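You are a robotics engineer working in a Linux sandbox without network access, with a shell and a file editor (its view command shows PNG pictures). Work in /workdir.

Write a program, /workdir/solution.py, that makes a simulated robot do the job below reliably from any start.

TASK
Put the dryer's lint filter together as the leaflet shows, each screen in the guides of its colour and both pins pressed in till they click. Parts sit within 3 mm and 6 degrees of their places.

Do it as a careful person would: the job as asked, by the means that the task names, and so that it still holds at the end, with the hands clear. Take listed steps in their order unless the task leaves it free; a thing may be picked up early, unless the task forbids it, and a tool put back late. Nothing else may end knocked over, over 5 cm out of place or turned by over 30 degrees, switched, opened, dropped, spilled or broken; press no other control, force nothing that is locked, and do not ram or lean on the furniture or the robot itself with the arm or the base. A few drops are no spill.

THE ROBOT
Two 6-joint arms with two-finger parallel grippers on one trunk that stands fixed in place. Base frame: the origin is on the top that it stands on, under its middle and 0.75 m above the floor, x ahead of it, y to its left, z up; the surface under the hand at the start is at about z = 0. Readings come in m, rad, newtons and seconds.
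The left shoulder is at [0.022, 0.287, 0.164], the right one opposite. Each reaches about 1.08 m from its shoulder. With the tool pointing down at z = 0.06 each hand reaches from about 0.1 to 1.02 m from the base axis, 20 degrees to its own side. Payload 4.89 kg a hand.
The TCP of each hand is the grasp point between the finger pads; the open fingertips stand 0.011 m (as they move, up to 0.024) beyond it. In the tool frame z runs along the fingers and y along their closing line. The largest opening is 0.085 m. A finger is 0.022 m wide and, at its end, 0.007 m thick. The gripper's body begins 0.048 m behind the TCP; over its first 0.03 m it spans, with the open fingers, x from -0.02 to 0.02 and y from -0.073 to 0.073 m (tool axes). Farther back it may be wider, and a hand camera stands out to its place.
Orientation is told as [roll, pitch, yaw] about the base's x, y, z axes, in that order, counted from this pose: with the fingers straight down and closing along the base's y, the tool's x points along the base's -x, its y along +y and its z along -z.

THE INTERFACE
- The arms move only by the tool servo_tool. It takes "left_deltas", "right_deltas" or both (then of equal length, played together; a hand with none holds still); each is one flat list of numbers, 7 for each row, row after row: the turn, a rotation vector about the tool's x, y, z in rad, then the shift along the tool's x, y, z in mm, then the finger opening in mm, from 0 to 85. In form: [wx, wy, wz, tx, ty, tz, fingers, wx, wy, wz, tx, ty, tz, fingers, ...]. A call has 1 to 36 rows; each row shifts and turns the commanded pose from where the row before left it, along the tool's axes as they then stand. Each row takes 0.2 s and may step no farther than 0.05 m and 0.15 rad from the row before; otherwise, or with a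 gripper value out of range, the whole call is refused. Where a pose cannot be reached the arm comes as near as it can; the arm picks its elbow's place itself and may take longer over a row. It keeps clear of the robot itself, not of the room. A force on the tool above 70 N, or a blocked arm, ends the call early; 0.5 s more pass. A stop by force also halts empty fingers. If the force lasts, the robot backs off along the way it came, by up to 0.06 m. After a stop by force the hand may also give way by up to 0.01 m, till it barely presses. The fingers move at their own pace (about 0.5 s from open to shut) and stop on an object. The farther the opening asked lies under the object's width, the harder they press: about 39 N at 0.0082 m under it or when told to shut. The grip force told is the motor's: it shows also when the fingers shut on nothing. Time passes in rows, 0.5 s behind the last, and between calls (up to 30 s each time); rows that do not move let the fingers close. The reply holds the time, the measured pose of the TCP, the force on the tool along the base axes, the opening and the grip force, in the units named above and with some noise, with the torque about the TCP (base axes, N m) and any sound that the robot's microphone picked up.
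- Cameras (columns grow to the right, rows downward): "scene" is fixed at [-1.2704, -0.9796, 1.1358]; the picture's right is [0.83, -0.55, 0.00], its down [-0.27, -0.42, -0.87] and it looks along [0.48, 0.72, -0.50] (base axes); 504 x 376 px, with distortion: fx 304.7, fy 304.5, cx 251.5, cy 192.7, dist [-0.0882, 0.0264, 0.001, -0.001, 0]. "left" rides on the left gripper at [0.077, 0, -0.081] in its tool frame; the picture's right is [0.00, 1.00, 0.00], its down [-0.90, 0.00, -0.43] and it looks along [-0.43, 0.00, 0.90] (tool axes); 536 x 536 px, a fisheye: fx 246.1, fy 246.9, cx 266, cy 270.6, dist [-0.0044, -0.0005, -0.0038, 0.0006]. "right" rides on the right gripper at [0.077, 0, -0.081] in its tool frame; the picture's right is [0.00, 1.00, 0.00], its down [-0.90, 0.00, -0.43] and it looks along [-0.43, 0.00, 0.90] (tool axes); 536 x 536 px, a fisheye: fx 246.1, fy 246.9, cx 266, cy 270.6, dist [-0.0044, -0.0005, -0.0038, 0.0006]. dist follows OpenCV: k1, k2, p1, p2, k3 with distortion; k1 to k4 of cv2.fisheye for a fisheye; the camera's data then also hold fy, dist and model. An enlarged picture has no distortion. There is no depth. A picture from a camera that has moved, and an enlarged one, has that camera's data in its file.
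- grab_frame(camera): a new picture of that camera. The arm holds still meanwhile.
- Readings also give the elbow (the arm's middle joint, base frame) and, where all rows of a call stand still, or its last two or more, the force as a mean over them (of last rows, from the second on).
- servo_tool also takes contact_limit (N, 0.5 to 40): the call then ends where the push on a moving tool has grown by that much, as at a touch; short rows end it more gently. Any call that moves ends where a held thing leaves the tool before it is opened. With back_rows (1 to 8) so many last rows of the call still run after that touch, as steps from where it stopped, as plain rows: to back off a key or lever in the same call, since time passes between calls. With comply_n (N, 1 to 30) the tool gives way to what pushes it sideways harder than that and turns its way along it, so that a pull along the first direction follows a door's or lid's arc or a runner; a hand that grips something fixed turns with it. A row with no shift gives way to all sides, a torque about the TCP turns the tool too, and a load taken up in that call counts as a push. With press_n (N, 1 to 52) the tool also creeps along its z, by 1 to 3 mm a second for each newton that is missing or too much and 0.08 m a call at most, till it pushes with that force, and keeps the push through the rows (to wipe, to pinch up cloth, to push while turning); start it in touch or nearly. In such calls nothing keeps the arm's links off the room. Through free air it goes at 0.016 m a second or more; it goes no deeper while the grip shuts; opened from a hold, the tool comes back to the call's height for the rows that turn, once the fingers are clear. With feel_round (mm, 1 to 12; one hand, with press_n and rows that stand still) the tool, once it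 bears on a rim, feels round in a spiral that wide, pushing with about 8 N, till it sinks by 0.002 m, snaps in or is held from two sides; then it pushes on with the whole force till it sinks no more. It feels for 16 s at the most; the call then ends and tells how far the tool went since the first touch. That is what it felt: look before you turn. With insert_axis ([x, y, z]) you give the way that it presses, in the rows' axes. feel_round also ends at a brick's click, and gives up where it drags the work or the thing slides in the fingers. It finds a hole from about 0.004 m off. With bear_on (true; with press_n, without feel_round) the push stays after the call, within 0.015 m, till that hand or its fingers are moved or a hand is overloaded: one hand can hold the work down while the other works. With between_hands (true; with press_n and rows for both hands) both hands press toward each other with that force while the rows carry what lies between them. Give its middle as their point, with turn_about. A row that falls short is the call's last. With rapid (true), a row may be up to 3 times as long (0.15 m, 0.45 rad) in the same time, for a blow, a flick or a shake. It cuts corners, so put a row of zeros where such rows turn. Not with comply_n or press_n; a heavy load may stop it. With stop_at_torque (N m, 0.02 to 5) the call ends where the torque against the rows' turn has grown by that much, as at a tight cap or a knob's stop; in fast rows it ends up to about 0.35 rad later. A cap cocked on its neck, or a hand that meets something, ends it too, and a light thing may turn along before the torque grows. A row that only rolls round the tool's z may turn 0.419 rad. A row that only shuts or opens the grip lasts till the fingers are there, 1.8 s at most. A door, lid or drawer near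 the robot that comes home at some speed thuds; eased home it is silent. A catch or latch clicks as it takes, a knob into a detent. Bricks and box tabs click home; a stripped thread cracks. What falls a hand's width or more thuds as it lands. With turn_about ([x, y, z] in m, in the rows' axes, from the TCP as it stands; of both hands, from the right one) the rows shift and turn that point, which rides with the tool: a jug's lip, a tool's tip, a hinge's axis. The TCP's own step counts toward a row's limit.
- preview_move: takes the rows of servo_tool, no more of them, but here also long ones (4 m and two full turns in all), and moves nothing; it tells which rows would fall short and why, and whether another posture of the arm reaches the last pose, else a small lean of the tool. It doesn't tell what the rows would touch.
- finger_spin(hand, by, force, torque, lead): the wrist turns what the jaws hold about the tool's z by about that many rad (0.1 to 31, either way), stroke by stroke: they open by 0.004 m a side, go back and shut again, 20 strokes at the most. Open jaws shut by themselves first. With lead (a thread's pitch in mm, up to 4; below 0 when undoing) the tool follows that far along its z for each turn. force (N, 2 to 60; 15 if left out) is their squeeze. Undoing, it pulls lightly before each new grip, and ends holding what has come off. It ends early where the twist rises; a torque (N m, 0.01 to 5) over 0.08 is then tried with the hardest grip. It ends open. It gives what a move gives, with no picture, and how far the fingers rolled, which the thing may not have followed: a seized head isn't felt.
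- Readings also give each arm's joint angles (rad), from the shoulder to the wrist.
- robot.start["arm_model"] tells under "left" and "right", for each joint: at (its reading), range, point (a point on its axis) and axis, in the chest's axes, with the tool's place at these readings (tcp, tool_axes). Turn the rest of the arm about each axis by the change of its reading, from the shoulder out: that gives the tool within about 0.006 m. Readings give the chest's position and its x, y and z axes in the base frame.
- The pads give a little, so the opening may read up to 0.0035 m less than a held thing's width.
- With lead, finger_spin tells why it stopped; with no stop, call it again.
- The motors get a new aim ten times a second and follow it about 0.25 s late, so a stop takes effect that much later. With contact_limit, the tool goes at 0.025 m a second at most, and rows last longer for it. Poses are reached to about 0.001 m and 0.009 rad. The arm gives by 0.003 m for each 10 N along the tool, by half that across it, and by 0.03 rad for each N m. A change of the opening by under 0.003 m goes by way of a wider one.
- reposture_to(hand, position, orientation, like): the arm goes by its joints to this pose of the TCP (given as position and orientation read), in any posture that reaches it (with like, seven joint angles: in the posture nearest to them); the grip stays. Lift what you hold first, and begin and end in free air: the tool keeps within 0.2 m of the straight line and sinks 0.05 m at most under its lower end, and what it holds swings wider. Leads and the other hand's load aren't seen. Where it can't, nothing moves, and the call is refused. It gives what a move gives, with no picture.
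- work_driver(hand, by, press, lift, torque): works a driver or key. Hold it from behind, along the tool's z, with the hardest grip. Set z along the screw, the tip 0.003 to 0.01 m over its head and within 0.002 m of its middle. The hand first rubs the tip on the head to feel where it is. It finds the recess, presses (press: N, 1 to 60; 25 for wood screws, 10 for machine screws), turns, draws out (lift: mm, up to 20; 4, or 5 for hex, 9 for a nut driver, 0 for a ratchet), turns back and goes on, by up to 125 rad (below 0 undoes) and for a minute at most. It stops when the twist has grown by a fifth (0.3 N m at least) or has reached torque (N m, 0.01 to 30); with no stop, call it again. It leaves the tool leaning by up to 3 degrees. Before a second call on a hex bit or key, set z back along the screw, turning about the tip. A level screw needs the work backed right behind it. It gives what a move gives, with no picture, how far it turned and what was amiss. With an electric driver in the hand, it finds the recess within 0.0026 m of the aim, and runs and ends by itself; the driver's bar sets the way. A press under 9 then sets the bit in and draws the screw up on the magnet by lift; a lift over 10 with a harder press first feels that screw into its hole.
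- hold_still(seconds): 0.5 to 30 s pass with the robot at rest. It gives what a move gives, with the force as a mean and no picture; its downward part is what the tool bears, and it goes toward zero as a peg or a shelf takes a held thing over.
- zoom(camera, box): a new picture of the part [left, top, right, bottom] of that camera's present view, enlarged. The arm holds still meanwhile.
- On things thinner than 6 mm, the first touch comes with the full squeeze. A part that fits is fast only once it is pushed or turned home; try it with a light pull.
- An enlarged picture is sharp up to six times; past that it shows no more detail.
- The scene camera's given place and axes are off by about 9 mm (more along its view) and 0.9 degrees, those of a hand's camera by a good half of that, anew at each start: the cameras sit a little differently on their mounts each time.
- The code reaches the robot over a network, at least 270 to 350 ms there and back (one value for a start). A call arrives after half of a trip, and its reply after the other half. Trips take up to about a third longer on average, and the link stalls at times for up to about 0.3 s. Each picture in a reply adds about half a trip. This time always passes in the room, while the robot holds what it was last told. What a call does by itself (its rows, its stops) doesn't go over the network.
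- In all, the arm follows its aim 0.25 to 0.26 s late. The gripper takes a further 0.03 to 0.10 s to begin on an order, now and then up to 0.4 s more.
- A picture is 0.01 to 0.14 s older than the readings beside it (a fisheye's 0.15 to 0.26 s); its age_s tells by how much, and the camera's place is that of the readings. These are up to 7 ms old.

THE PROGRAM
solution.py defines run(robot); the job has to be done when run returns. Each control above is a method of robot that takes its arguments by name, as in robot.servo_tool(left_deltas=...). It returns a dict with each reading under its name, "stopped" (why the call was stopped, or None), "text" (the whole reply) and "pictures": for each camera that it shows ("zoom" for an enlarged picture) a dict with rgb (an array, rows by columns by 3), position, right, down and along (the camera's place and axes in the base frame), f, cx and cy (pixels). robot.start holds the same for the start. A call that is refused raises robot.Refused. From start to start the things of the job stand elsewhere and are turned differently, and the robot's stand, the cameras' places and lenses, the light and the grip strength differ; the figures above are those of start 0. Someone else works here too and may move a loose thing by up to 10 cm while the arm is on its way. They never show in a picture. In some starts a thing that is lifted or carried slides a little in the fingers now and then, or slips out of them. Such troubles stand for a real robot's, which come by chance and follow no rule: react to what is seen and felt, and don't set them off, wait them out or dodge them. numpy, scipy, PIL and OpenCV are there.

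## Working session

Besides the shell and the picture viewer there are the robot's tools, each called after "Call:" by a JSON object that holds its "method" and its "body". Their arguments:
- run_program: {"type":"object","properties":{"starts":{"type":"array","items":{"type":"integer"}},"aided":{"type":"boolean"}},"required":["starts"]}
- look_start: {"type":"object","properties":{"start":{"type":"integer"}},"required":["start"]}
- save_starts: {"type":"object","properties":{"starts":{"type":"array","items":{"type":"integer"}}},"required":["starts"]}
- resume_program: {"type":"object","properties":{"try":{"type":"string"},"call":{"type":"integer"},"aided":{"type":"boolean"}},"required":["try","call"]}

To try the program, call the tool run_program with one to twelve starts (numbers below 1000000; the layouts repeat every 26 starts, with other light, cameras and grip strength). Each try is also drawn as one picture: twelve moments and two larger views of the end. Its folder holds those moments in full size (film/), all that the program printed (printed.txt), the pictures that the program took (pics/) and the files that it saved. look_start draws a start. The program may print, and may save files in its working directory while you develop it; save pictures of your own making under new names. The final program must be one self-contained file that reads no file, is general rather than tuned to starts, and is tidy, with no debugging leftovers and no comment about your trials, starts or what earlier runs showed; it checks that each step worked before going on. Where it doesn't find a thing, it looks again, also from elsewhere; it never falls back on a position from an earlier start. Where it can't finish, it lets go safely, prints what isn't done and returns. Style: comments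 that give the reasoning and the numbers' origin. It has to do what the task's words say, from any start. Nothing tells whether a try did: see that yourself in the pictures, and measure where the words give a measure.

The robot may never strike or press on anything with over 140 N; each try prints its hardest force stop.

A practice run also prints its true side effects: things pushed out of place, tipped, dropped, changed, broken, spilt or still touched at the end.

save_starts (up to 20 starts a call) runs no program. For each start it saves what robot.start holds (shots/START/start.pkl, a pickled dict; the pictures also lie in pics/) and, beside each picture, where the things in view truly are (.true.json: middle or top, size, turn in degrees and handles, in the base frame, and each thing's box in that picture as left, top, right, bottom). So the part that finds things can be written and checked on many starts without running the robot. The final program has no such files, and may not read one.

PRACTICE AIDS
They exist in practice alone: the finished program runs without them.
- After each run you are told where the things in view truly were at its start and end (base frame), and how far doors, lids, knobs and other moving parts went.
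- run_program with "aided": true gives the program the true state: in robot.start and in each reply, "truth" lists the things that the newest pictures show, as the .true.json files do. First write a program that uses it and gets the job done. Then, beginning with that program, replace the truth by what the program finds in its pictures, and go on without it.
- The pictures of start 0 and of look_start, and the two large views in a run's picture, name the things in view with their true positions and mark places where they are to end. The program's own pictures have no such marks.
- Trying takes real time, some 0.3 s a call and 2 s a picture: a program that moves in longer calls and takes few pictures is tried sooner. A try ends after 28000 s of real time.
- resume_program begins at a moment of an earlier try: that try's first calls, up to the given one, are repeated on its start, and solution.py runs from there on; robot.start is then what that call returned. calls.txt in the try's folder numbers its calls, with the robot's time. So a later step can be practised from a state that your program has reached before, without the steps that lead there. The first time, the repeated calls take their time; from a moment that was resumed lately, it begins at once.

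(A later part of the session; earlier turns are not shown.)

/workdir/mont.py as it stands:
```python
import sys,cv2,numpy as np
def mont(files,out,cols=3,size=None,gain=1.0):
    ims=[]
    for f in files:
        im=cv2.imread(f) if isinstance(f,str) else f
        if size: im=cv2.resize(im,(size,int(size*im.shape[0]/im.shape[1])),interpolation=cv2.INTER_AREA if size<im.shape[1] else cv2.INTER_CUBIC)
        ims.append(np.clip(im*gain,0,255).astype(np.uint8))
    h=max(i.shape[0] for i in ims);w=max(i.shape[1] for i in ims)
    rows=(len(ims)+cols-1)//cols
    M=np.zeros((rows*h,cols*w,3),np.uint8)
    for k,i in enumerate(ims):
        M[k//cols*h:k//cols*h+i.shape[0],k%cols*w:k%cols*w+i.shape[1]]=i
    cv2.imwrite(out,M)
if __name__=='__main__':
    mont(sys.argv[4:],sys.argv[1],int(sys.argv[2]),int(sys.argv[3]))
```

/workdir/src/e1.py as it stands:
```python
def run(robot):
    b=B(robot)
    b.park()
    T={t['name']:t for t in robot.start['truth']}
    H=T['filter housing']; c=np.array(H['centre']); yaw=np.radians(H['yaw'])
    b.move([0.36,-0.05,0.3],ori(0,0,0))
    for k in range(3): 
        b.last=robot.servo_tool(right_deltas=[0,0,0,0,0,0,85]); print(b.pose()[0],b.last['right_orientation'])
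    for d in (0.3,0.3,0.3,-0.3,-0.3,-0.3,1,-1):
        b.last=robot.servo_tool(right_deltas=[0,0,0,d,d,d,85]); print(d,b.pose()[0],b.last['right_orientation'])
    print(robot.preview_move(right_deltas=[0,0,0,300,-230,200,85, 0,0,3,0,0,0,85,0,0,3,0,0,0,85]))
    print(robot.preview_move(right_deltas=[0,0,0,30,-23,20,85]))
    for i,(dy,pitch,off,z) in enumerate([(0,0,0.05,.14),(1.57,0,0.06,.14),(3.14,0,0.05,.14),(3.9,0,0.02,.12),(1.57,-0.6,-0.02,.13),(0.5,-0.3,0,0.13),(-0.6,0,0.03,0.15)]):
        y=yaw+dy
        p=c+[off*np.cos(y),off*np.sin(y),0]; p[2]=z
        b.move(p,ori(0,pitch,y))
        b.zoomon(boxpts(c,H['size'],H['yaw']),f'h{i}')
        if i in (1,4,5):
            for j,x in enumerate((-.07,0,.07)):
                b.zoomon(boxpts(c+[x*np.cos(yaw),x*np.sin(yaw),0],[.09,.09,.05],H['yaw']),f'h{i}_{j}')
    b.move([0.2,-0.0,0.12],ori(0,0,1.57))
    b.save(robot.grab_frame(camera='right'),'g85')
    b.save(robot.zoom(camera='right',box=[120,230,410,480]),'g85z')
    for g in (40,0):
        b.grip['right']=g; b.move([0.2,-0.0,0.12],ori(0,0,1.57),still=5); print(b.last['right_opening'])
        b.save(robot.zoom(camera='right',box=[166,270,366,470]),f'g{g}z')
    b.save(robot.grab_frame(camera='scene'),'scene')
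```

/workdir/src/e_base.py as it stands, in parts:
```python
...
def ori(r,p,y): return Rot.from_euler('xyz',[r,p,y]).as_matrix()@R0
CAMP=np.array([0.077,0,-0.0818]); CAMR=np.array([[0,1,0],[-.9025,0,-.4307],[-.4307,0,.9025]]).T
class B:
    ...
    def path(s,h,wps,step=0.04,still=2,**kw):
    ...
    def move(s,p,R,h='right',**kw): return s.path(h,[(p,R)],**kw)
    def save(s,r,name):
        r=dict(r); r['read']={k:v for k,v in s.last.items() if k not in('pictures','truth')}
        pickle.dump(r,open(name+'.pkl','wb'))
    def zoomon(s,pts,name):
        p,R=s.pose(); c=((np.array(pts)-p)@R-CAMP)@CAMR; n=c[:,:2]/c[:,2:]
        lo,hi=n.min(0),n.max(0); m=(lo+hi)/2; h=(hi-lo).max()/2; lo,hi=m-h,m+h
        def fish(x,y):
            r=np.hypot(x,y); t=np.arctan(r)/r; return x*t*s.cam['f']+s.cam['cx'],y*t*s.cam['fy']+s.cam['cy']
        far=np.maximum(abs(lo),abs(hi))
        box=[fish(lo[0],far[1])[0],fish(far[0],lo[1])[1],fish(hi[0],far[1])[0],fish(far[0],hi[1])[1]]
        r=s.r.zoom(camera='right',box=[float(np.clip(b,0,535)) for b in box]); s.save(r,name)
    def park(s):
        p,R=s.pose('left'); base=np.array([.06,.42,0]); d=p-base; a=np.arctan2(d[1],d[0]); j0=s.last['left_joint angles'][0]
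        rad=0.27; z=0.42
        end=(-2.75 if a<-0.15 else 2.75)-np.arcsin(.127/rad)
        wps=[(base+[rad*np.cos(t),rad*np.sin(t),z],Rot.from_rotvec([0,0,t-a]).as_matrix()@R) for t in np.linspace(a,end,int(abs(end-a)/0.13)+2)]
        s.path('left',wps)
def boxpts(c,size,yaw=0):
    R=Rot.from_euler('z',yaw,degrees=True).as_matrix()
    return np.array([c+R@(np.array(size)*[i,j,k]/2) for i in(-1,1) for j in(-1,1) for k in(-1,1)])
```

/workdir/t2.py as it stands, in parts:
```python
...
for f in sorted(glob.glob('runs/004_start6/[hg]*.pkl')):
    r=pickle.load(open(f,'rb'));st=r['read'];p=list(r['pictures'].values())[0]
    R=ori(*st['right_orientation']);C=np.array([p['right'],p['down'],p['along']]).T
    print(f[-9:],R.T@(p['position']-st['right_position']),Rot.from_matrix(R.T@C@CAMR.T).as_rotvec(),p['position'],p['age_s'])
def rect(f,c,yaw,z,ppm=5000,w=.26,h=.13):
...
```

View /workdir/v/a.png

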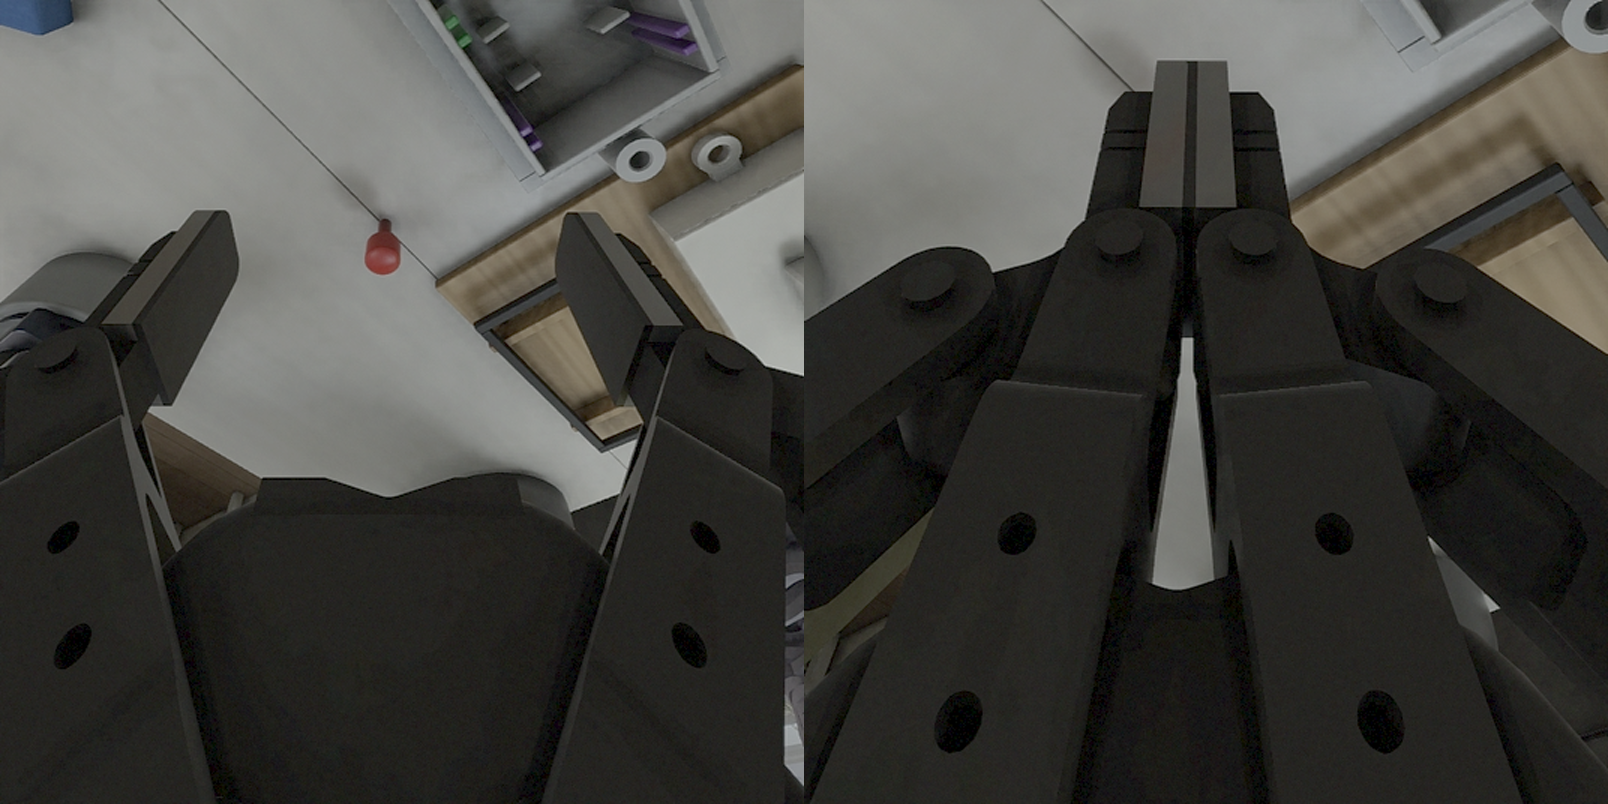

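```bash
cd /workdir; cat > src/a_geom.py <<'E'
import itertools

import cv2
import numpy as np
from scipy.spatial.transform import Rotation

MM = 1e-3
EX, EY, EZ = np.eye(3)


# ---------------------------------------------------------------- poses (4 x 4, metres)

def pose(position=(0, 0, 0), rotation=np.eye(3)):
    out = np.eye(4)
    out[:3, :3], out[:3, 3] = rotation, position
    return out


def turn(vector):
    return Rotation.from_rotvec(np.array(vector, float)).as_matrix()


def turn_of(rotation):
    return Rotation.from_matrix(np.array(rotation[:3, :3])).as_rotvec()


def inv(frame):
    return pose(-frame[:3, :3].T @ frame[:3, 3], frame[:3, :3].T)


def carry(frame, points):
    return points @ frame[:3, :3].T + frame[:3, 3]


def unit(vectors):
    return vectors / (np.linalg.norm(vectors, axis=-1, keepdims=True) + 1e-12)


def shifted(frame, step):
    return pose(frame[:3, 3] + step, frame[:3, :3])


def at_height(frame, z):
    return shifted(frame, EZ * (z - frame[2, 3]))


def nudged(frame, step):
    """The frame shifted by step[:3] and turned about its own origin by step[3:] (outer axes)."""
    return pose(frame[:3, 3] + step[:3], turn(step[3:]) @ frame[:3, :3])


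def gap(frame, goal):
    """The step that nudges frame onto goal."""
    return np.r_[goal[:3, 3] - frame[:3, 3], turn_of(goal[:3, :3] @ frame[:3, :3].T)]


def apart(frame, other):
    return np.linalg.norm(frame[:3, 3] - other[:3, 3])


def wrap(angle):
    return (angle + np.pi) % (2 * np.pi) - np.pi


# ---------------------------------------------------------------- shapes

class Shape:
    """A rigid thing as convex solids (they hide what is behind them) and points on its edges.

    The builders take millimetres. An edge point carries the normals of the two faces that meet
    there and the edge's rounding, so the outline can be worked out for any point of view.
    """

    def __init__(self, colour=None):
        self.colour = colour
        self.solids = []
        self.corners = np.zeros((0, 3))
        self.edges = np.zeros((0, 10))

    def _edge(self, point, first, second, rounding):
        self.edges = np.vstack([self.edges, np.r_[np.asarray(point) * MM, first, second, rounding * MM]])

    def _line(self, start, end, first, second, rounding):
        # A point every 4 mm; the last millimetres are left out because corners are rounded.
        length = np.linalg.norm(end - start)
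        count = max(1, int(length / 4))
        for share in (np.arange(count) + 0.5) / count:
            along = rounding + share * (length - 2 * rounding)
            self._edge(start + (end - start) * along / length, first, second, rounding)

    def _box_edges(self, low, high, rounding, top_only, hole_axis=None):
        for run in range(3):
            a, b = (run + 1) % 3, (run + 2) % 3
            for sign_a, sign_b in itertools.product((-1, 1), repeat=2):
                side = sign_a * np.eye(3)[a] + sign_b * np.eye(3)[b]
                if run == hole_axis or (top_only and side[2] <= 0):
                    continue
                start = np.where(side > 0, high, low)
                end = np.where(np.arange(3) == run, high, start)
                normals = [side * np.eye(3)[k] * (1 if hole_axis in (None, k) else -1) for k in (a, b)]
                self._line(start, end, *normals, rounding)

    def box(self, xs, ys, zs, rounding=0.0, edges="all"):
        low, high = np.sort(np.array([xs, ys, zs], float), axis=1).T
        self.solids.append((np.vstack([np.eye(3), -np.eye(3)]), np.r_[high, -low] * MM))
        self.corners = np.vstack([self.corners, np.array(list(itertools.product(xs, ys, zs))) * MM])
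        if edges:
            self._box_edges(low, high, rounding, edges == "top")
        return self

    def ring(self, xs, ys, zs, bars, rounding=0.0, edges="all", inner=True):
        """A box with a window through it; bars is the width left on each axis, 0 on the window's."""
        spans, bars = np.array([xs, ys, zs], float), np.array(bars, float)
        for axis in np.flatnonzero(bars):
            for end, sign in ((0, 1), (1, -1)):
                bar = spans.copy()
                bar[axis] = spans[axis, end], spans[axis, end] + sign * bars[axis]
                self.box(*bar, edges=None)
        low, high = spans.T
        self._box_edges(low, high, rounding, edges == "top")
        if inner:
            self._box_edges(low + bars, high - bars, rounding, edges == "top", int(np.argmin(bars)))
        return self

    def circle(self, x, z, radius, face, rounding=0.0, hole=False):
        for angle in np.linspace(0, 2 * np.pi, max(12, int(3 * radius)), endpoint=False):
            out = turn(EZ * angle) @ EX
            self._edge(np.array([x, 0, z]) + radius * out, face * EZ, -out if hole else out, rounding)
        return self

    def post(self, x, zs, radius, sides=False):
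        """An upright cylinder, taken as a prism of 24 faces."""
        angles = np.linspace(0, 2 * np.pi, 24, endpoint=False)
        outs = np.c_[np.cos(angles), np.sin(angles), np.zeros(24)]
        self.solids.append((np.vstack([outs, EZ, -EZ]), np.r_[radius + outs[:, 0] * x, zs[1], -zs[0]] * MM))
        for z in zs:
            self.corners = np.vstack([self.corners, (outs[::2] * radius + [x, 0, z]) * MM])
        if sides:
            for first, second in zip(outs, np.roll(outs, 1, axis=0)):
                for z in np.arange(zs[0] + 3, zs[1] - 2, 2.0):
                    self._edge(unit(first + second) * radius + [x, 0, z], first, second, 0.0)
        return self

    def outline(self, eye):
        """Edge points that face the eye: place, direction across the edge, and whether on the silhouette."""
        point, first, second, rounding = np.split(self.edges, [3, 6, 9], axis=1)
        sight = unit(eye - point)
        facing = np.c_[np.sum(first * sight, 1), np.sum(second * sight, 1)] > 0
        rim = facing[:, 0] != facing[:, 1]
        crease = facing.all(1) & (np.sum(first * second, 1) < 0.5)
        across = unit(np.cross(np.cross(first, second), sight))
        across *= np.sign(np.sum(across * (first + second), 1) + 1e-9)[:, None]
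        point = point + rounding * (np.where(rim[:, None], across, unit(first + second)) - first - second)
        keep = rim if self.colour else rim | crease
        return point[keep], across[keep], rim[keep]

    def hides(self, points, eye, margin=0.0):
        """Which points lie behind (or in) the solids grown by margin, seen from the eye."""
        hidden = np.zeros(len(points), bool)
        for normals, offsets in self.solids:
            room = offsets + margin - points @ normals.T
            rate = (eye - points) @ normals.T
            share = room / np.where(np.abs(rate) < 1e-9, 1e-9, rate)
            enter = np.where(rate <= -1e-9, share, 0).max(1)
            leave = np.where(rate > -1e-9, share, 1).min(1)
            hidden |= np.maximum(enter, 0) < np.minimum(leave, 1)
        return hidden

    def distance(self, points):
        """How far each point is outside the nearest solid (a lower bound; below 0 inside)."""
        return np.min([(points @ normals.T - offsets).max(1) for normals, offsets in self.solids], axis=0)


E
cat > src/c_view.py <<'E'
# ---------------------------------------------------------------- pictures

class View:
    """One picture with the camera's pose. mount is the correction of the camera's told pose."""

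    def __init__(self, picture, mount=np.eye(4), opening=None):
        self.picture, self.mount = picture, mount
        self.rgb = np.asarray(picture["rgb"], np.float32)
        axes = np.array([picture["right"], picture["down"], picture["along"]], float).T
        self.told = pose(picture["position"], turn(turn_of(axes)))
        self.tool = self.told @ inv(CAMERA)
        self.fingers = None if opening is None else gripper(opening)
        self.focal = np.array([picture["f"], picture.get("fy", picture["f"])], float)
        self.centre = np.array([picture["cx"], picture["cy"]], float)
        self.fisheye = picture.get("model") == "fisheye"
        self._layers = {}

    @property
    def camera(self):
        return self.told @ self.mount

    @property
    def eye(self):
        return self.camera[:3, 3]

    def project(self, points):
        local = carry(inv(self.camera), points)
        if not self.fisheye:
            return local[..., :2] / np.maximum(local[..., 2:], 1e-4) * self.focal + self.centre
        off_axis = np.linalg.norm(local[..., :2], axis=-1, keepdims=True) + 1e-12
        angle = np.arctan2(off_axis, local[..., 2:])
        angle = angle * np.polyval(np.r_[self.picture["dist"][::-1], 1], np.minimum(angle, 1.5) ** 2)
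        return local[..., :2] / off_axis * angle * self.focal + self.centre

    def ray(self, pixels):
        plane = (np.asarray(pixels, float) - self.centre) / self.focal
        if self.fisheye:
            bent = np.linalg.norm(plane, axis=-1, keepdims=True) + 1e-12
            plane = plane / bent * np.tan(bent / np.polyval(np.r_[self.picture["dist"][::-1], 1], bent ** 2))
        return unit(np.concatenate([plane, np.ones_like(plane[..., :1])], -1)) @ self.camera[:3, :3].T

    def on_level(self, pixel, z):
        ray = self.ray(pixel)
        return self.eye + ray * (z - self.eye[2]) / min(ray[2], -1e-3)

    def in_frame(self, pixels, border=4):
        size = np.array(self.rgb.shape[1::-1])
        inside = np.all((pixels > border) & (pixels < size - 1 - border), axis=-1)
        if self.fisheye:
            inside &= np.linalg.norm(pixels - size / 2, axis=-1) < size[0] / 2 - border
        return inside

    def shows(self, points, others=()):
        """Which points are in the frame and hidden neither by the fingers nor by (shape, pose) in others."""
        seen = self.in_frame(self.project(points))
        if self.fingers is not None:
            others = [*others, (self.fingers, self.tool)]
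        for shape, frame in others:
            back = inv(frame)
            seen &= ~shape.hides(carry(back, points), carry(back, self.eye), 0.8 * MM)
        return seen

    def layer(self, colour=None):
        """The picture as log brightness (edges look alike in any light), or as likeness to a colour."""
        if colour not in self._layers:
            smooth = cv2.GaussianBlur(self.rgb, (0, 0), 0.8)
            if colour is None:
                self._layers[colour] = np.log(smooth + 12)
            elif colour == "black":
                self._layers[colour] = -np.log(smooth[..., :2].mean(2) + 12)
            else:
                self._layers[colour] = likeness(smooth, colour)
        return self._layers[colour]

    def sample(self, layer, pixels):
        flat = np.clip(pixels, -1e4, 1e4).astype(np.float32)
        return cv2.remap(layer, flat[..., 0], flat[..., 1], cv2.INTER_LINEAR, borderMode=cv2.BORDER_REPLICATE)


def likeness(rgb, colour):
    """0 to 1 for each pixel: how well its hue and saturation fit the colour."""
    # The counter is grey, so the pale pixels tell the camera's colour cast.
    some = rgb[::6, ::6].reshape(-1, 3)
    pale = some[(some.min(1) > 0.68 * some.max(1)) & (some.min(1) > 35) & (some.max(1) < 240)]
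    if len(pale) > 100:
        rgb = rgb / np.median(pale / pale.mean(1, keepdims=True), axis=0)
    hue, saturation, value = cv2.split(cv2.cvtColor(rgb.astype(np.float32), cv2.COLOR_RGB2HSV))
    middle, spread, least = COLOURS[colour]
    off = np.abs((hue - middle + 180) % 360 - 180)
    return (np.clip((spread - off) / 6 + 0.5, 0, 1) * np.clip((saturation - least) / 0.25 + 0.5, 0, 1)
            * np.clip((saturation * value - 4) / 6, 0, 1))


# ---------------------------------------------------------------- fitting shapes to pictures

def match_edges(view, shape, frame, reach, others=()):
    """Look for each visible edge point of the shape within reach (m) across its edge.

    Gives the points, the directions searched, the offsets found (m), their weights (0: no edge
    there) and the size of a pixel at each point (m).
    """
    eye = carry(inv(frame), view.eye)
    points, across, _ = shape.outline(eye)
    # The solids are shrunk by the edges' rounding so that an edge doesn't hide itself.
    free = ~shape.hides(points, eye, -0.3 * shape.edges[:, 9].max() - 0.25 * MM)
    points, across = carry(frame, points[free]), across[free] @ frame[:3, :3].T
    seen = view.shows(points, others)
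    points, across = points[seen], across[seen]
    if len(points) == 0:
        return points, across, np.zeros(0), np.zeros(0), np.zeros(0)
    along = np.cross(across, unit(view.eye - points))
    pixels = view.project(points)
    tangent = unit(view.project(points + along * 1e-4) - pixels)
    step = (view.project(points + across * 1e-4) - pixels) / 1e-4
    step -= tangent * np.sum(step * tangent, 1, keepdims=True)
    grain = 1 / np.linalg.norm(step, axis=1)
    span = np.clip(reach / grain, 2.0, 60.0)
    offsets = np.arange(-np.ceil(span.max()) - 1.5, np.ceil(span.max()) + 1.6, 0.5)
    line = pixels[:, None] + unit(step)[:, None] * offsets[:, None]
    layer = view.layer(shape.colour)
    profile = sum(view.sample(layer, line + k * tangent[:, None]) for k in (-1.5, 0, 1.5)) / 3
    slope = (profile[:, :-4] - profile[:, 4:]) / 2
    offsets = offsets[2:-2]
    # A coloured part must fade outward; any step in brightness or colour counts for a grey one.
    slope = np.maximum(slope, 0) if shape.colour else np.sqrt(np.mean(slope ** 2, axis=2))
    middle = slope[:, 1:-1]
    peaks = (middle >= slope[:, :-2]) & (middle > slope[:, 2:]) & (np.abs(offsets[1:-1]) <= span[:, None])
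    faint = 0.012 if shape.colour is None else 0.05
    merit = peaks * middle / (middle + 4 * faint) * np.exp(-(offsets[1:-1] / span[:, None]) ** 2)
    best = merit.argmax(1) + 1
    before, top, after = (slope[np.arange(len(best)), best + k] for k in (-1, 0, 1))
    found = offsets[best] + 0.25 * np.clip((after - before) / (2 * top - before - after + 1e-9), -1, 1)
    weight = np.where(merit.max(1) > 0, np.clip(top / faint - 1, 0, 1), 0)
    return points, across, found * grain, weight, grain


def edge_equations(match, centre, reach):
    """Weighted linear equations for a step of the shape about centre, and which points already agree."""
    points, across, offset, weight, grain = match
    noise = np.hypot(0.5 * grain, 0.15 * MM)
    trust = np.sqrt(weight / (1 + (offset / np.maximum(0.5 * reach, 1.5 * noise)) ** 2)) / noise
    rows = np.c_[across, np.cross(points - centre, across)] * trust[:, None]
    return rows, offset * trust, (weight > 0.3) & (np.abs(offset) < 3 * noise)


def refine(views, shape, frame, slack, reaches=(3, 2, 1.2, 0.8, 0.8), others=(), anchor=None):
    """Fit the shape's pose to the views. Gives it with the share of edge points that agree.

    slack is how far the pose may be expected from anchor (3 shifts in m, 3 turns in rad, base axes);
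    reaches (mm) is the search width of each round.
    """
    anchor = frame if anchor is None else anchor
    # Neighbouring edge points err together, so the prior counts as much as 16 of them.
    stiff = 4 / np.asarray(slack, float)
    agree = np.zeros(0)
    for reach in np.array(reaches) * MM:
        parts = [edge_equations(match_edges(view, shape, frame, reach, others), frame[:3, 3], reach)
                 for view in views]
        rows, sides, agree = (np.concatenate(column) for column in zip(*parts))
        if len(agree) < 12:
            return frame, 0.0
        step = np.linalg.lstsq(np.vstack([rows, np.diag(stiff)]), np.r_[sides, stiff * gap(frame, anchor)],
                               rcond=None)[0]
        frame = nudged(frame, step)
    return frame, float(agree.mean())


def sweep(view, shape, z, top, centre, radius, cell=2 * MM, count=4):
    """Likeliest level poses (origin at height z) of a shape, by the edges on its level top (own frame)."""
    size = np.linalg.norm(shape.corners[:, :2], axis=1).max()
    half, kernel = int((radius + size) / cell) + 2, int(size / cell) + 2
    steps = np.arange(-half, half + 1) * cell
    grid = np.stack([*np.meshgrid(centre[0] + steps, centre[1] + steps), np.full((len(steps),) * 2, z + top)], -1)
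    pixels = view.project(grid)
    blur = 0.4 * cell * view.focal[0] / max(view.eye[2] - z - top, 0.05)
    flat = view.sample(cv2.GaussianBlur(view.layer(), (0, 0), blur), pixels)
    slope = cv2.Sobel(flat, cv2.CV_32F, 1, 0) + 1j * cv2.Sobel(flat, cv2.CV_32F, 0, 1)
    # Squaring doubles the slope's angle: light-dark and dark-light agree, and clutter sums to nothing.
    field = np.mean(slope ** 2, 2) / (np.mean(np.abs(slope) ** 2, 2) + 0.25 ** 2) * view.in_frame(pixels)
    field = np.dstack([field.real, field.imag]).astype(np.float32)
    point, first, second, _ = np.split(shape.edges, [3, 6, 9], axis=1)
    level = (np.abs(point[:, 2] - top) < 1.5 * MM) & ((first + second)[:, 2] > 0.5)
    places, normals = point[level] @ [1, 1j, 0] / cell, (first + second)[level] @ [1, 1j, 0]
    found = []
    for yaw in np.radians(np.arange(0, 180, 2.0)):
        spin = np.exp(1j * yaw)
        at, heading = places * spin + kernel * (1 + 1j), (normals * spin) ** 2
        pattern = np.zeros((2 * kernel + 1, 2 * kernel + 1, 2), np.float32)
        np.add.at(pattern, (np.rint(at.imag).astype(int), np.rint(at.real).astype(int)),
                  np.c_[heading.real, heading.imag])
        score = cv2.matchTemplate(field, pattern, cv2.TM_CCORR) / len(places)
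        for _ in range(2):
            _, best, _, (column, row) = cv2.minMaxLoc(score)
            found.append((best, yaw, grid[row + kernel, column + kernel] - EZ * top))
            cv2.circle(score, (column, row), int(0.03 / cell), -1, -1)
    kept = []
    for _, yaw, place in sorted(found, key=lambda item: -item[0]):
        if all(np.linalg.norm(place - other[:3, 3]) > 0.02 for other in kept) and len(kept) < count:
            kept.append(pose(place, turn(EZ * yaw)))
    return kept


E
cat > src/b_parts.py <<'E'
CAMERA = pose([0.0774, 0, -0.0816], turn(EY * -np.radians(25.5)) @ turn(EZ * np.pi / 2))
COLOURS = {"blue": (215, 17, 0.5), "red": (358, 11, 0.5), "orange": (22, 8, 0.72), "green": (122, 32, 0.38), "purple": (272, 26, 0.36)}
def tip_reach(opening):
    return 0.011 + np.sqrt(0.0572 ** 2 - (opening / 2 - 0.005) ** 2) - 0.0435
def gripper(opening):
    half, tip = opening / 2 / MM, tip_reach(opening) / MM
    shape = Shape()
    for s in (-1, 1):
        shape.box((-11, 11), (s * half, s * (half + 7.5)), (tip - 38, tip), edges=None)
        shape.box((-8, 8), (s * half, s * (half + 18)), (tip - 38, tip - 4), edges=None)
        shape.box((-19, 19), (s * half, s * (half + 42)), (-60, tip - 36), edges=None)
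    return shape
E
cat > lib.py <<'E'
import pickle,glob
for f in ('a_geom','b_parts','c_view'): exec(open(f'/workdir/src/{f}.py').read())
np.set_printoptions(precision=4,suppress=True,linewidth=200)
from mont import mont
def load(f,mount=np.eye(4)):
    r=pickle.load(open(f,'rb')); v=View(list(r['pictures'].values())[0],mount,r['read']['right_opening']); v.r=r; return v
def draw(v,items,scale=1.5,others=(),reach=0.8e-3):
    im=cv2.resize((255*(v.rgb[...,::-1]/255)**.7).astype('u1'),None,fx=scale,fy=scale,interpolation=cv2.INTER_CUBIC)
    for sh,T in items:
        m=match_edges(v,sh,T,reach,others)
        if not len(m[0]): continue
        ag=edge_equations(m,T[:3,3],reach)[2]
        for p,a in zip((v.project(m[0])+.5)*scale-.5,ag): cv2.circle(im,tuple(int(x*16) for x in p),20,(0,255,0) if a else (0,0,255),-1,cv2.LINE_AA,4)
    return im
def bundle(groups,build,dims,free,mount=np.eye(4),reaches=(2,1.5,1,.8,.8,.6),fitmount=True,planar=True,verbose=True):
    """groups: list of [views,pose]; fits poses, mount and the named dims"""
    dims=dict(dims)
    for reach in np.array(reaches)*MM:
        sh=build(**dims); alt=[build(**{**dims,k:dims[k]+1e-4}) for k in free]
        n=6+6*len(groups)+len(free); A=[];b=[];ags=[]
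        from scipy.spatial import cKDTree
        tree=cKDTree(sh.edges[:,:3])
        for gi,(views,T) in enumerate(groups):
            for v in views:
                if fitmount: v.mount=mount
                m=match_edges(v,sh,T,reach)
                if not len(m[0]): continue
                rows,side,ag=edge_equations(m,T[:3,3],reach); J=np.zeros((len(side),n))
                J[:,6+6*gi:12+6*gi]=rows
                rc,_,_=edge_equations(m,v.eye,reach); Rt=v.told[:3,:3]
                J[:,:3]=-rc[:,:3]@Rt; J[:,3:6]=-rc[:,3:]@Rt
                idx=tree.query(carry(inv(T),m[0]))[1]
                for k,a in enumerate(alt):
                    if len(a.edges)!=len(sh.edges): continue
                    J[:,6+6*len(groups)+k]=np.sum(rows[:,:3]*((a.edges[idx,:3]-sh.edges[idx,:3])/1e-4@T[:3,:3].T),1)
                A.append(J);b.append(side);ags.append(ag.mean())
        P=np.ones(n)*1.; pb=np.zeros(n)
        if not fitmount: P[:6]=1e9
        if planar:
            for gi in range(len(groups)): P[6+6*gi+(2 if planar==1 else 3):6+6*gi+5]=1e9
        x=np.linalg.lstsq(np.vstack(A+[np.diag(P)]),np.concatenate(b+[pb]),rcond=1e-14)[0]
        mount=nudged(mount,x[:6])
        for gi,g in enumerate(groups): g[1]=nudged(g[1],x[6+6*gi:12+6*gi])
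        for k,name in enumerate(free): dims[name]+=x[6+6*len(groups)+k]
    if fitmount:
        for g in groups:
            for v in g[0]: v.mount=mount
    if verbose: print('agree',np.round(ags,2),'rms',np.sqrt(np.mean(np.concatenate(b)**2)),'mount',gap(np.eye(4),mount),{k:round(float(dims[k]),2) for k in free})
    return mount,dims
E
cat > t3.py <<'E'
from lib import *
import time
def housing(ox=86.4,oy=45.1,wx=3.6,wy=3.6,top=52,lx=95.1,ly=54.1,lz=40,bx=106,br=12.1,hr=5.5,bz=52,gx=62,gg=2.9,gt=3.5,gy=35,gz=50,r1=17,r2=45,rt=3,ry0=17,ry1=33.1,rz=20):
    s=Shape().ring((-ox,ox),(-oy,oy),(0,top),(wx,wy,0),0.5,'top').ring((-lx,lx),(-ly,ly),(lz-3,lz),(8,8,0),0.5,'top',inner=False)
    for k in(-1,1):
        s.post(k*bx,(0,bz),br).circle(k*bx,bz,br,1).circle(k*bx,bz,hr,1,hole=True)
        for j in(-1,1):
            for x in(-gx,0,gx): s.box((x+j*gg,x+j*(gg+gt)),(k*gy,k*42),(3,gz),0.7,'top')
            s.box((j*r1,j*(r1-rt)),(k*ry0,k*ry1),(3,rz),0.7,'top').box((j*r2,j*(r2+rt)),(k*ry0,k*ry1),(3,rz),0.7,'top')
    return s
import inspect
D={k:p.default for k,p in inspect.signature(housing).parameters.items()}
if __name__=='__main__':
    H=housing(); V={f.split('/')[-1][:-4]:load(f) for f in sorted(glob.glob('runs/004_start6/h*.pkl'))}
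    Ts={}
    for n in('h0','h1','h2','h3','h5','h6'):
        t=time.time();c=sweep(V[n],H,0,.052,[.32,0],.06,1.5e-3)
        T,q=refine([V[n]],H,c[0],[.01,.01,.01,.02,.02,.1]); Ts[n]=T; print(n,gap(np.eye(4),T),q,time.time()-t)
    from scipy.optimize import least_squares
    def res(x):
        M=nudged(np.eye(4),x); W={n:V[n].told@M@inv(V[n].told)@T for n,T in Ts.items()}; r=[]
        for g in(('h0','h1','h2'),('h3','h5','h6')):
            c=np.mean([W[n][:3,3] for n in g],0)*[1,1,0]
            for n in g: r+=list(W[n][:3,3]-c)+list(W[n][:2,2]*.05)
        return np.r_[r,x[3:]*.01]
    x=least_squares(res,np.zeros(6)).x; M=nudged(np.eye(4),x); print(x,res(x))
    def lev(n):
        T=V[n].told@M@inv(V[n].told)@Ts[n]; return pose(T[:3,3]*[1,1,0],turn(EZ*np.arctan2(T[1,0],T[0,0])))
    G=[[[V[n] for n in V if n[1] in'012'],lev('h1')],[[V[n] for n in V if n[1] in'3456'],lev('h3')]]
    M,_=bundle(G,housing,D,[],M)
    M,D=bundle(G,housing,D,[k for k in D],M,reaches=(2,2,2,2,1.5,1.5,1,1,.8,.8,.6,.6))
    for g in G: print(gap(np.eye(4),g[1]))
    H=housing(**D)
    mont([draw(V[n],[(H,G[n[1]>'2'][1])]) for n in('h1_0','h1_1','h4_0','h5_2')],'v/a.png',2)
E
python3 t3.py
```

```text
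h0 [ 0.2874  0.0285 -0.0003  0.0162 -0.0024  1.5628] 0.9063545150501672 0.6349525451660156
h1 [ 0.2795  0.0157 -0.0006  0.0071  0.0069  1.5641] 0.8403908794788274 0.6168723106384277
h2 [ 0.2924  0.0076 -0.0005 -0.0048  0.0077  1.5626] 0.8825503355704698 1.2527892589569092
h3 [0.3599 0.0029 0.0004 0.016  0.0173 1.535 ] 0.7233502538071066 0.7008631229400635
h5 [ 0.3437  0.0162 -0.0006  0.0113 -0.0024  1.5677] 0.6645021645021645 0.6517446041107178
h6 [ 0.3552  0.0175 -0.0002  0.029  -0.0001  1.5388] 0.7631578947368421 0.6535043716430664
[ 0.0021  0.0094  0.0046  0.0012  0.0082 -0.0196] [-0.0002  0.0003 -0.0005  0.0005 -0.0006 -0.0001 -0.0003 -0.0007  0.0005  0.0001  0.0003 -0.0001 -0.0006  0.      0.0005 -0.0002  0.0002  0.0003  0.001   0.0001 -0.0004  0.0005  0.0019  0.0006
 -0.0003  0.0006 -0.0007 -0.0004  0.0009 -0.001   0.      0.0001 -0.0002]
agree [0.9  0.84 0.92 0.57 0.79 0.87 0.71 0.68 0.57 0.44 0.42 0.69 0.68 0.55 0.46 0.56] rms 0.8222183976277867 mount [ 0.0023  0.0094  0.0039 -0.0009  0.0115 -0.0304] {}
agree [0.9  0.89 0.98 0.83 0.92 0.86 0.8  0.69 0.68 0.58 0.42 0.75 0.78 0.7  0.63 0.62] rms 0.7630266495953989 mount [ 0.0005  0.0111  0.0025  0.0055  0.0282 -0.0446] {'ox': 87.12, 'oy': 45.6, 'wx': 4.04, 'wy': 4.07, 'top': 53.08, 'lx': 97.03, 'ly': 53.93, 'lz': 40.65, 'bx': 107.29, 'br': 12.12, 'hr': 4.91, 'bz': 51.42, 'gx': 62.85, 'gg': 2.74, 'gt': 4.07, 'gy': 36.04, 'gz': 51.79, 'r1': 17.51, 'r2': 45.77, 'rt': 3.9, 'ry0': 16.67, 'ry1': 32.34, 'rz': 21.59}
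[ 0.2901  0.018  -0.      0.      0.      1.6148]
[ 0.3517  0.0104  0.     -0.     -0.      1.5854]
```

View /workdir/v/a.png

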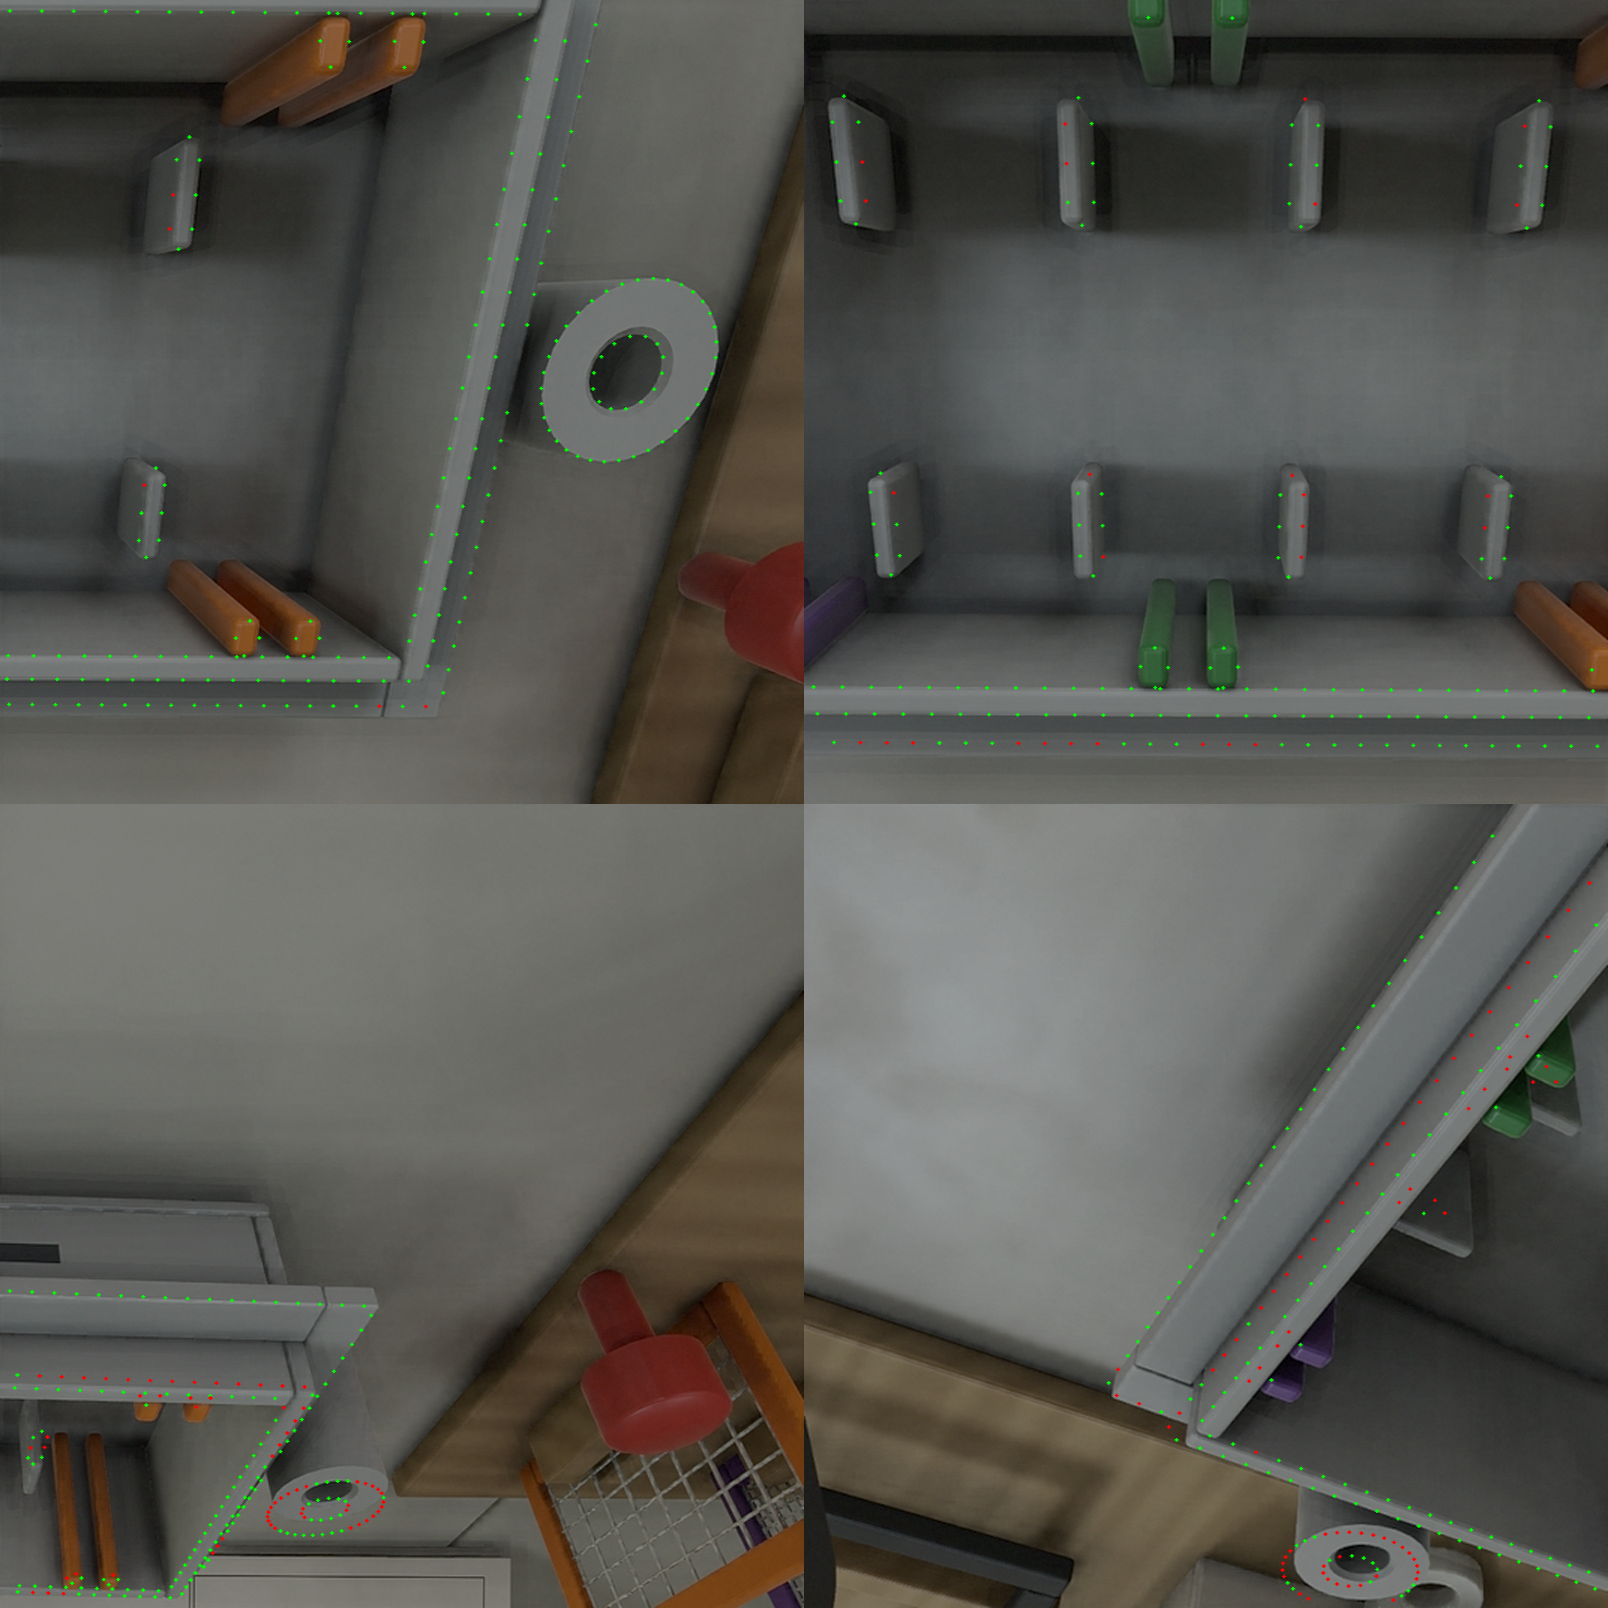

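```bash
cd /workdir; cat > src/e2.py <<'E'
def run(robot):
    b=B(robot)
    b.park()
    T={t['name']:t for t in robot.start['truth']}
    def look(c,yaw,tilt,dist,side=0,up=0.1):
        # camera looks at c, tilt from the vertical
        R=ori(side,0.445+up-tilt,yaw)
        d=R@CAMR@np.array([0,-np.sin(up),np.cos(up)])
        b.move(np.array(c)-d*dist-R@CAMP,R)
    b.move([0.36,-0.05,0.3],ori(0,0,0))
    L=[0.49,0.018,0.06]
    for i,(p,o) in enumerate([([.36,-.05,.25],(0,-.3,0)),([.36,.12,.25],(0,-.3,0)),([.38,-.1,.2],(0,-.3,.9)),([.38,.1,.2],(0,-.3,-.9)),([.33,0,.16],(0,-.7,0)),([.46,0,.26],(0,0,0)),([.40,-.05,.25],(.4,-.2,0)),([.40,.08,.25],(-.4,-.2,0)),([.40,0,.25],(.4,0,1.5)),([.40,0.03,.25],(-.4,0,-1.5))]):
        b.move(p,ori(*o)) if i<9 else b.path('right',[([.38,0,.25],ori(0,0,0)),(p,ori(*o))])
        b.zoomon(boxpts(np.array(L),[.04,.2,.1]),f'L{i}')
    b.move([0.25,-0.05,0.2],ori(0,0,0))
    b.save(robot.zoom(camera='right',box=[140,260,395,450]),'g85z')
    def ring(name,tag,views,size=None):
        t=T[name]
        for i,v in enumerate(views):
            look(t['centre'],*v)
            b.zoomon(boxpts(np.array(t['centre']),size or t['size'],t['yaw']),f'{tag}{i}')
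    ring('filter housing','h',[(0,0,.22),(0,.75,.24),(1.57,.7,.25),(1.57,0,.22),(.7,.6,.24),(-1.2,.5,.24)])
    ring('orange mesh screen','s',[(0.6,.6,.2),(1.57,.75,.22)])
    b.zoomon(boxpts(np.array([.364,.161,.02]),[.03,.03,.045]),'p0')
    ring('purple mesh screen','t',[(0.8,.3,.2)],[.14,.09,.07])
    b.zoomon(boxpts(np.array([.364,.161,.02]),[.03,.03,.045]),'p1')
    b.move([0.3,-0.1,0.2],ori(0,0,0))
    ring('filter foam block','f',[(1,.1,.2),(1.5,.7,.22)])
    b.move([0.3,-0.1,0.2],ori(0,0,0))
    ring('filter cover','c',[(0,0.1,.22),(0,.7,.24),(-1.57,.8,.26),(-.8,.6,.24)])
    ring('seal frame','r',[(0,0,.2),(-1.57,.75,.24),(-2.3,.7,.22)])
E
cat src/e_base.py src/e2.py > solution.py
```

```text
(no output)
```

Call:
{"method": "run_program", "body": {"starts": [18], "aided": true}}

```text
start 18: the program ran to its end; ended at 113 s after 64 calls; force stops 0; side effects: none; picture: runs/005_start18/film.png
truly, at the start (base frame, m): filter housing middle [0.29, 0.018, 0.026], turned -90.0 degrees; orange mesh screen middle [0.365, 0.198, 0.039], turned -90.0 degrees; green mesh screen middle [0.365, 0.308, 0.039], turned -90.0 degrees; purple mesh screen middle [0.365, 0.253, 0.039], turned -90.0 degrees; filter foam block middle [0.187, -0.042, 0.03], turned 165.0 degrees; filter foam block middle [0.12, 0.135, 0.03], turned -29.0 degrees; seal frame middle [0.248, -0.249, 0.023], turned -88.0 degrees; filter cover middle [0.378, -0.245, 0.032], turned -88.0 degrees; locking pin middle [0.425, 0.093, 0.02], turned 83.0 degrees; locking pin middle [0.364, 0.161, 0.02], turned 180.0 degrees; lint filter parts board middle [0.31, 0.253, 0.017], turned -90.0 degrees; lint filter leaflet middle [0.56, 0.018, 0.133], turned -90.0 degrees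; trolley castor middle [0.307, 0.433, 0.028], turned to 0.0 degrees (shut 0.0, open 360.0); cream trolley middle [0.488, 0.525, 0.382], turned -90.0 degrees; trolley wheel middle [0.302, 0.433, 0.015], turned to 0.0 degrees (shut 0.0, open 360.0); lint filter fittings board middle [0.312, -0.247, 0.01], turned -88.0 degrees
truly, at the end (base frame, m): filter housing middle [0.29, 0.018, 0.026], turned -90.0 degrees; orange mesh screen middle [0.365, 0.198, 0.039], turned -90.0 degrees; green mesh screen middle [0.365, 0.308, 0.039], turned -90.0 degrees; purple mesh screen middle [0.365, 0.253, 0.039], turned -90.0 degrees; filter foam block middle [0.187, -0.042, 0.03], turned 165.0 degrees; filter foam block middle [0.12, 0.135, 0.03], turned -29.0 degrees; seal frame middle [0.248, -0.249, 0.023], turned -88.0 degrees; filter cover middle [0.378, -0.245, 0.032], turned -88.0 degrees; locking pin middle [0.425, 0.093, 0.02], turned 83.0 degrees; locking pin middle [0.364, 0.161, 0.02], turned 180.0 degrees; lint filter fittings board middle [0.312, -0.247, 0.01], turned -88.0 degrees; top white drawer unit drawer middle [0.169, -0.17, -0.111], slid to 0.0 (shut 0.0, open 0.475); lint filter leaflet middle [0.56, 0.018, 0.133], turned -90.0 degrees; second white drawer unit drawer middle [0.169, -0.17, -0.241], slid to 0.0 (shut 0.0, open 0.475); slate grey hand towel middle [0.366, -0.623, 0.066], its own corners [[0.52, -0.579, 0.088], [0.168, -0.596, -0.015], [0.209, -0.737, 0.069], [0.539, -0.765, 0.003]], 26% lying open; dark brown hand towel middle [0.488, -0.551, 0.013], its own corners [[0.571, -0.684, 0.003], [0.286, -0.584, 0.004], [0.336, -0.634, 0.004], [0.549, -0.709, 0.009]], 27% lying open
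truly, parts that move: trolley castor turns from 0 (shut) to 360 (open) degrees: 0 at the start, 0 to 0.5 on the way, 0.5 at the end; trolley wheel turns from 0 (shut) to 360 (open) degrees: 0 at the start, -4 to 0 on the way, -4 at the end; top white drawer unit drawer slides from 0 (shut) to 475 (open) mm: 0 at the start, 0 to 0 on the way, 0 at the end; second white drawer unit drawer slides from 0 (shut) to 475 (open) mm: 0 at the start, 0 to 0 on the way, 0 at the end
0004] [-0.001 -0.     0.003] None 57.8 [1.021, 0.506, 0.0, 1.457, 1.487, 1.848, -0.485] []
move right [0.2807 0.0102 0.1696] err [-0.0001 -0.0002 -0.0001] [ 0.0024  0.0033 -0.0018] None 61.0 [0.817, 0.012, 0.0, 2.044, 2.11, 1.574, 0.119] []
move right [0.2908 0.0159 0.1701] err [ 0.0005 -0.0001 -0.0001] [-0.0047 -0.0018  0.001 ] None 65.4 [0.789, 0.045, 0.0, 1.998, 2.059, 1.534, 1.99] []
move right [0.3678 0.1999 0.1457] err [-0.0001  0.0001  0.0002] [ 0.0042 -0.0008 -0.0008] None 69.6 [0.92, 0.506, 0.0, 1.47, 2.03, 1.587, 0.321] []
move right [0.365  0.175  0.1621] err [ 0.0001 -0.0001  0.0009] [ 0.001  -0.002  -0.0014] None 72.8 [0.845, 0.386, 0.0, 1.644, 2.187, 1.436, -0.714] []
move right [0.3893 0.278  0.14  ] err [ 0.0002  0.0006 -0.001 ] [-0.0049  0.0007 -0.0013] None 76.3 [0.946, 0.894, 0.0, 0.761, 1.407, 1.538, 0.143] []
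move right [ 0.3 -0.1  0.2] err [-0.0001 -0.0011 -0.0011] [0.002 0.    0.003] None 80.3 [0.583, -0.216, 0.0, 2.149, 1.932, 1.569, 0.579] []
move right [0.1493 0.1806 0.122 ] err [ 0.0008 -0.0002  0.0003] [ 0.002  -0.0024  0.0004] None 83.3 [1.169, 0.578, 0.0, 1.351, 1.492, 1.499, 0.154] []
move right [0.1188 0.1182 0.1541] err [-0.0001  0.0006  0.0016] [-0.0028  0.0022 -0.0037] None 86.1 [1.19, 0.127, 0.0, 1.993, 2.267, 1.524, -0.302] []
move right [ 0.3 -0.1  0.2] err [ 0.0001  0.     -0.0008] [0.004 0.004 0.002] None 90.0 [0.583, -0.213, 0.0, 2.143, 1.93, 1.566, 0.581] []
move right [ 0.4342 -0.245   0.1439] err [0.0006 0.001  0.0006] [-0.0018 -0.002   0.0009] None 92.3 [0.087, 0.126, 0.0, 1.922, 1.606, 1.536, 0.079] []
move right [ 0.3516 -0.245   0.1737] err [-0.0004 -0.0008 -0.0008] [ 0.003   0.001  -0.0015] None 95.0 [0.148, -0.447, 0.0, 2.412, 2.117, 1.59, 0.148] []
move right [ 0.378  -0.1933  0.1868] err [ 0.0001 -0.0003  0.0002] [-0.007   0.001  -0.0013] None 99.0 [0.419, -0.12, 0.0, 2.096, 1.864, 1.808, 2.004] []
move right [ 0.3695 -0.2363  0.1756] err [ 0.0001  0.0003 -0.0003] [ 0.0042 -0.0029 -0.0007] None 101.8 [0.185, -0.311, 0.0, 2.288, 2.012, 1.613, 0.986] []
move right [ 0.3111 -0.249   0.1092] err [-0.001  -0.0004 -0.0003] [-0.0017  0.001  -0.001 ] None 105.0 [0.094, -0.045, 0.0, 2.215, 1.625, 1.522, 0.084] []
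move right [ 0.248  -0.2155  0.1632] err [0.0005 0.0001 0.0007] [ 0.003  -0.002  -0.0006] None 109.2 [0.494, -0.44, 0.0, 2.37, 1.836, 1.749, 2.072] []
move right [ 0.2592 -0.2365  0.1471] err [ 0.0001 -0.0003  0.0001] [-0.0056 -0.0003  0.0036] None 112.1 [0.311, -0.449, 0.0, 2.405, 1.82, 1.655, 2.613] []
```

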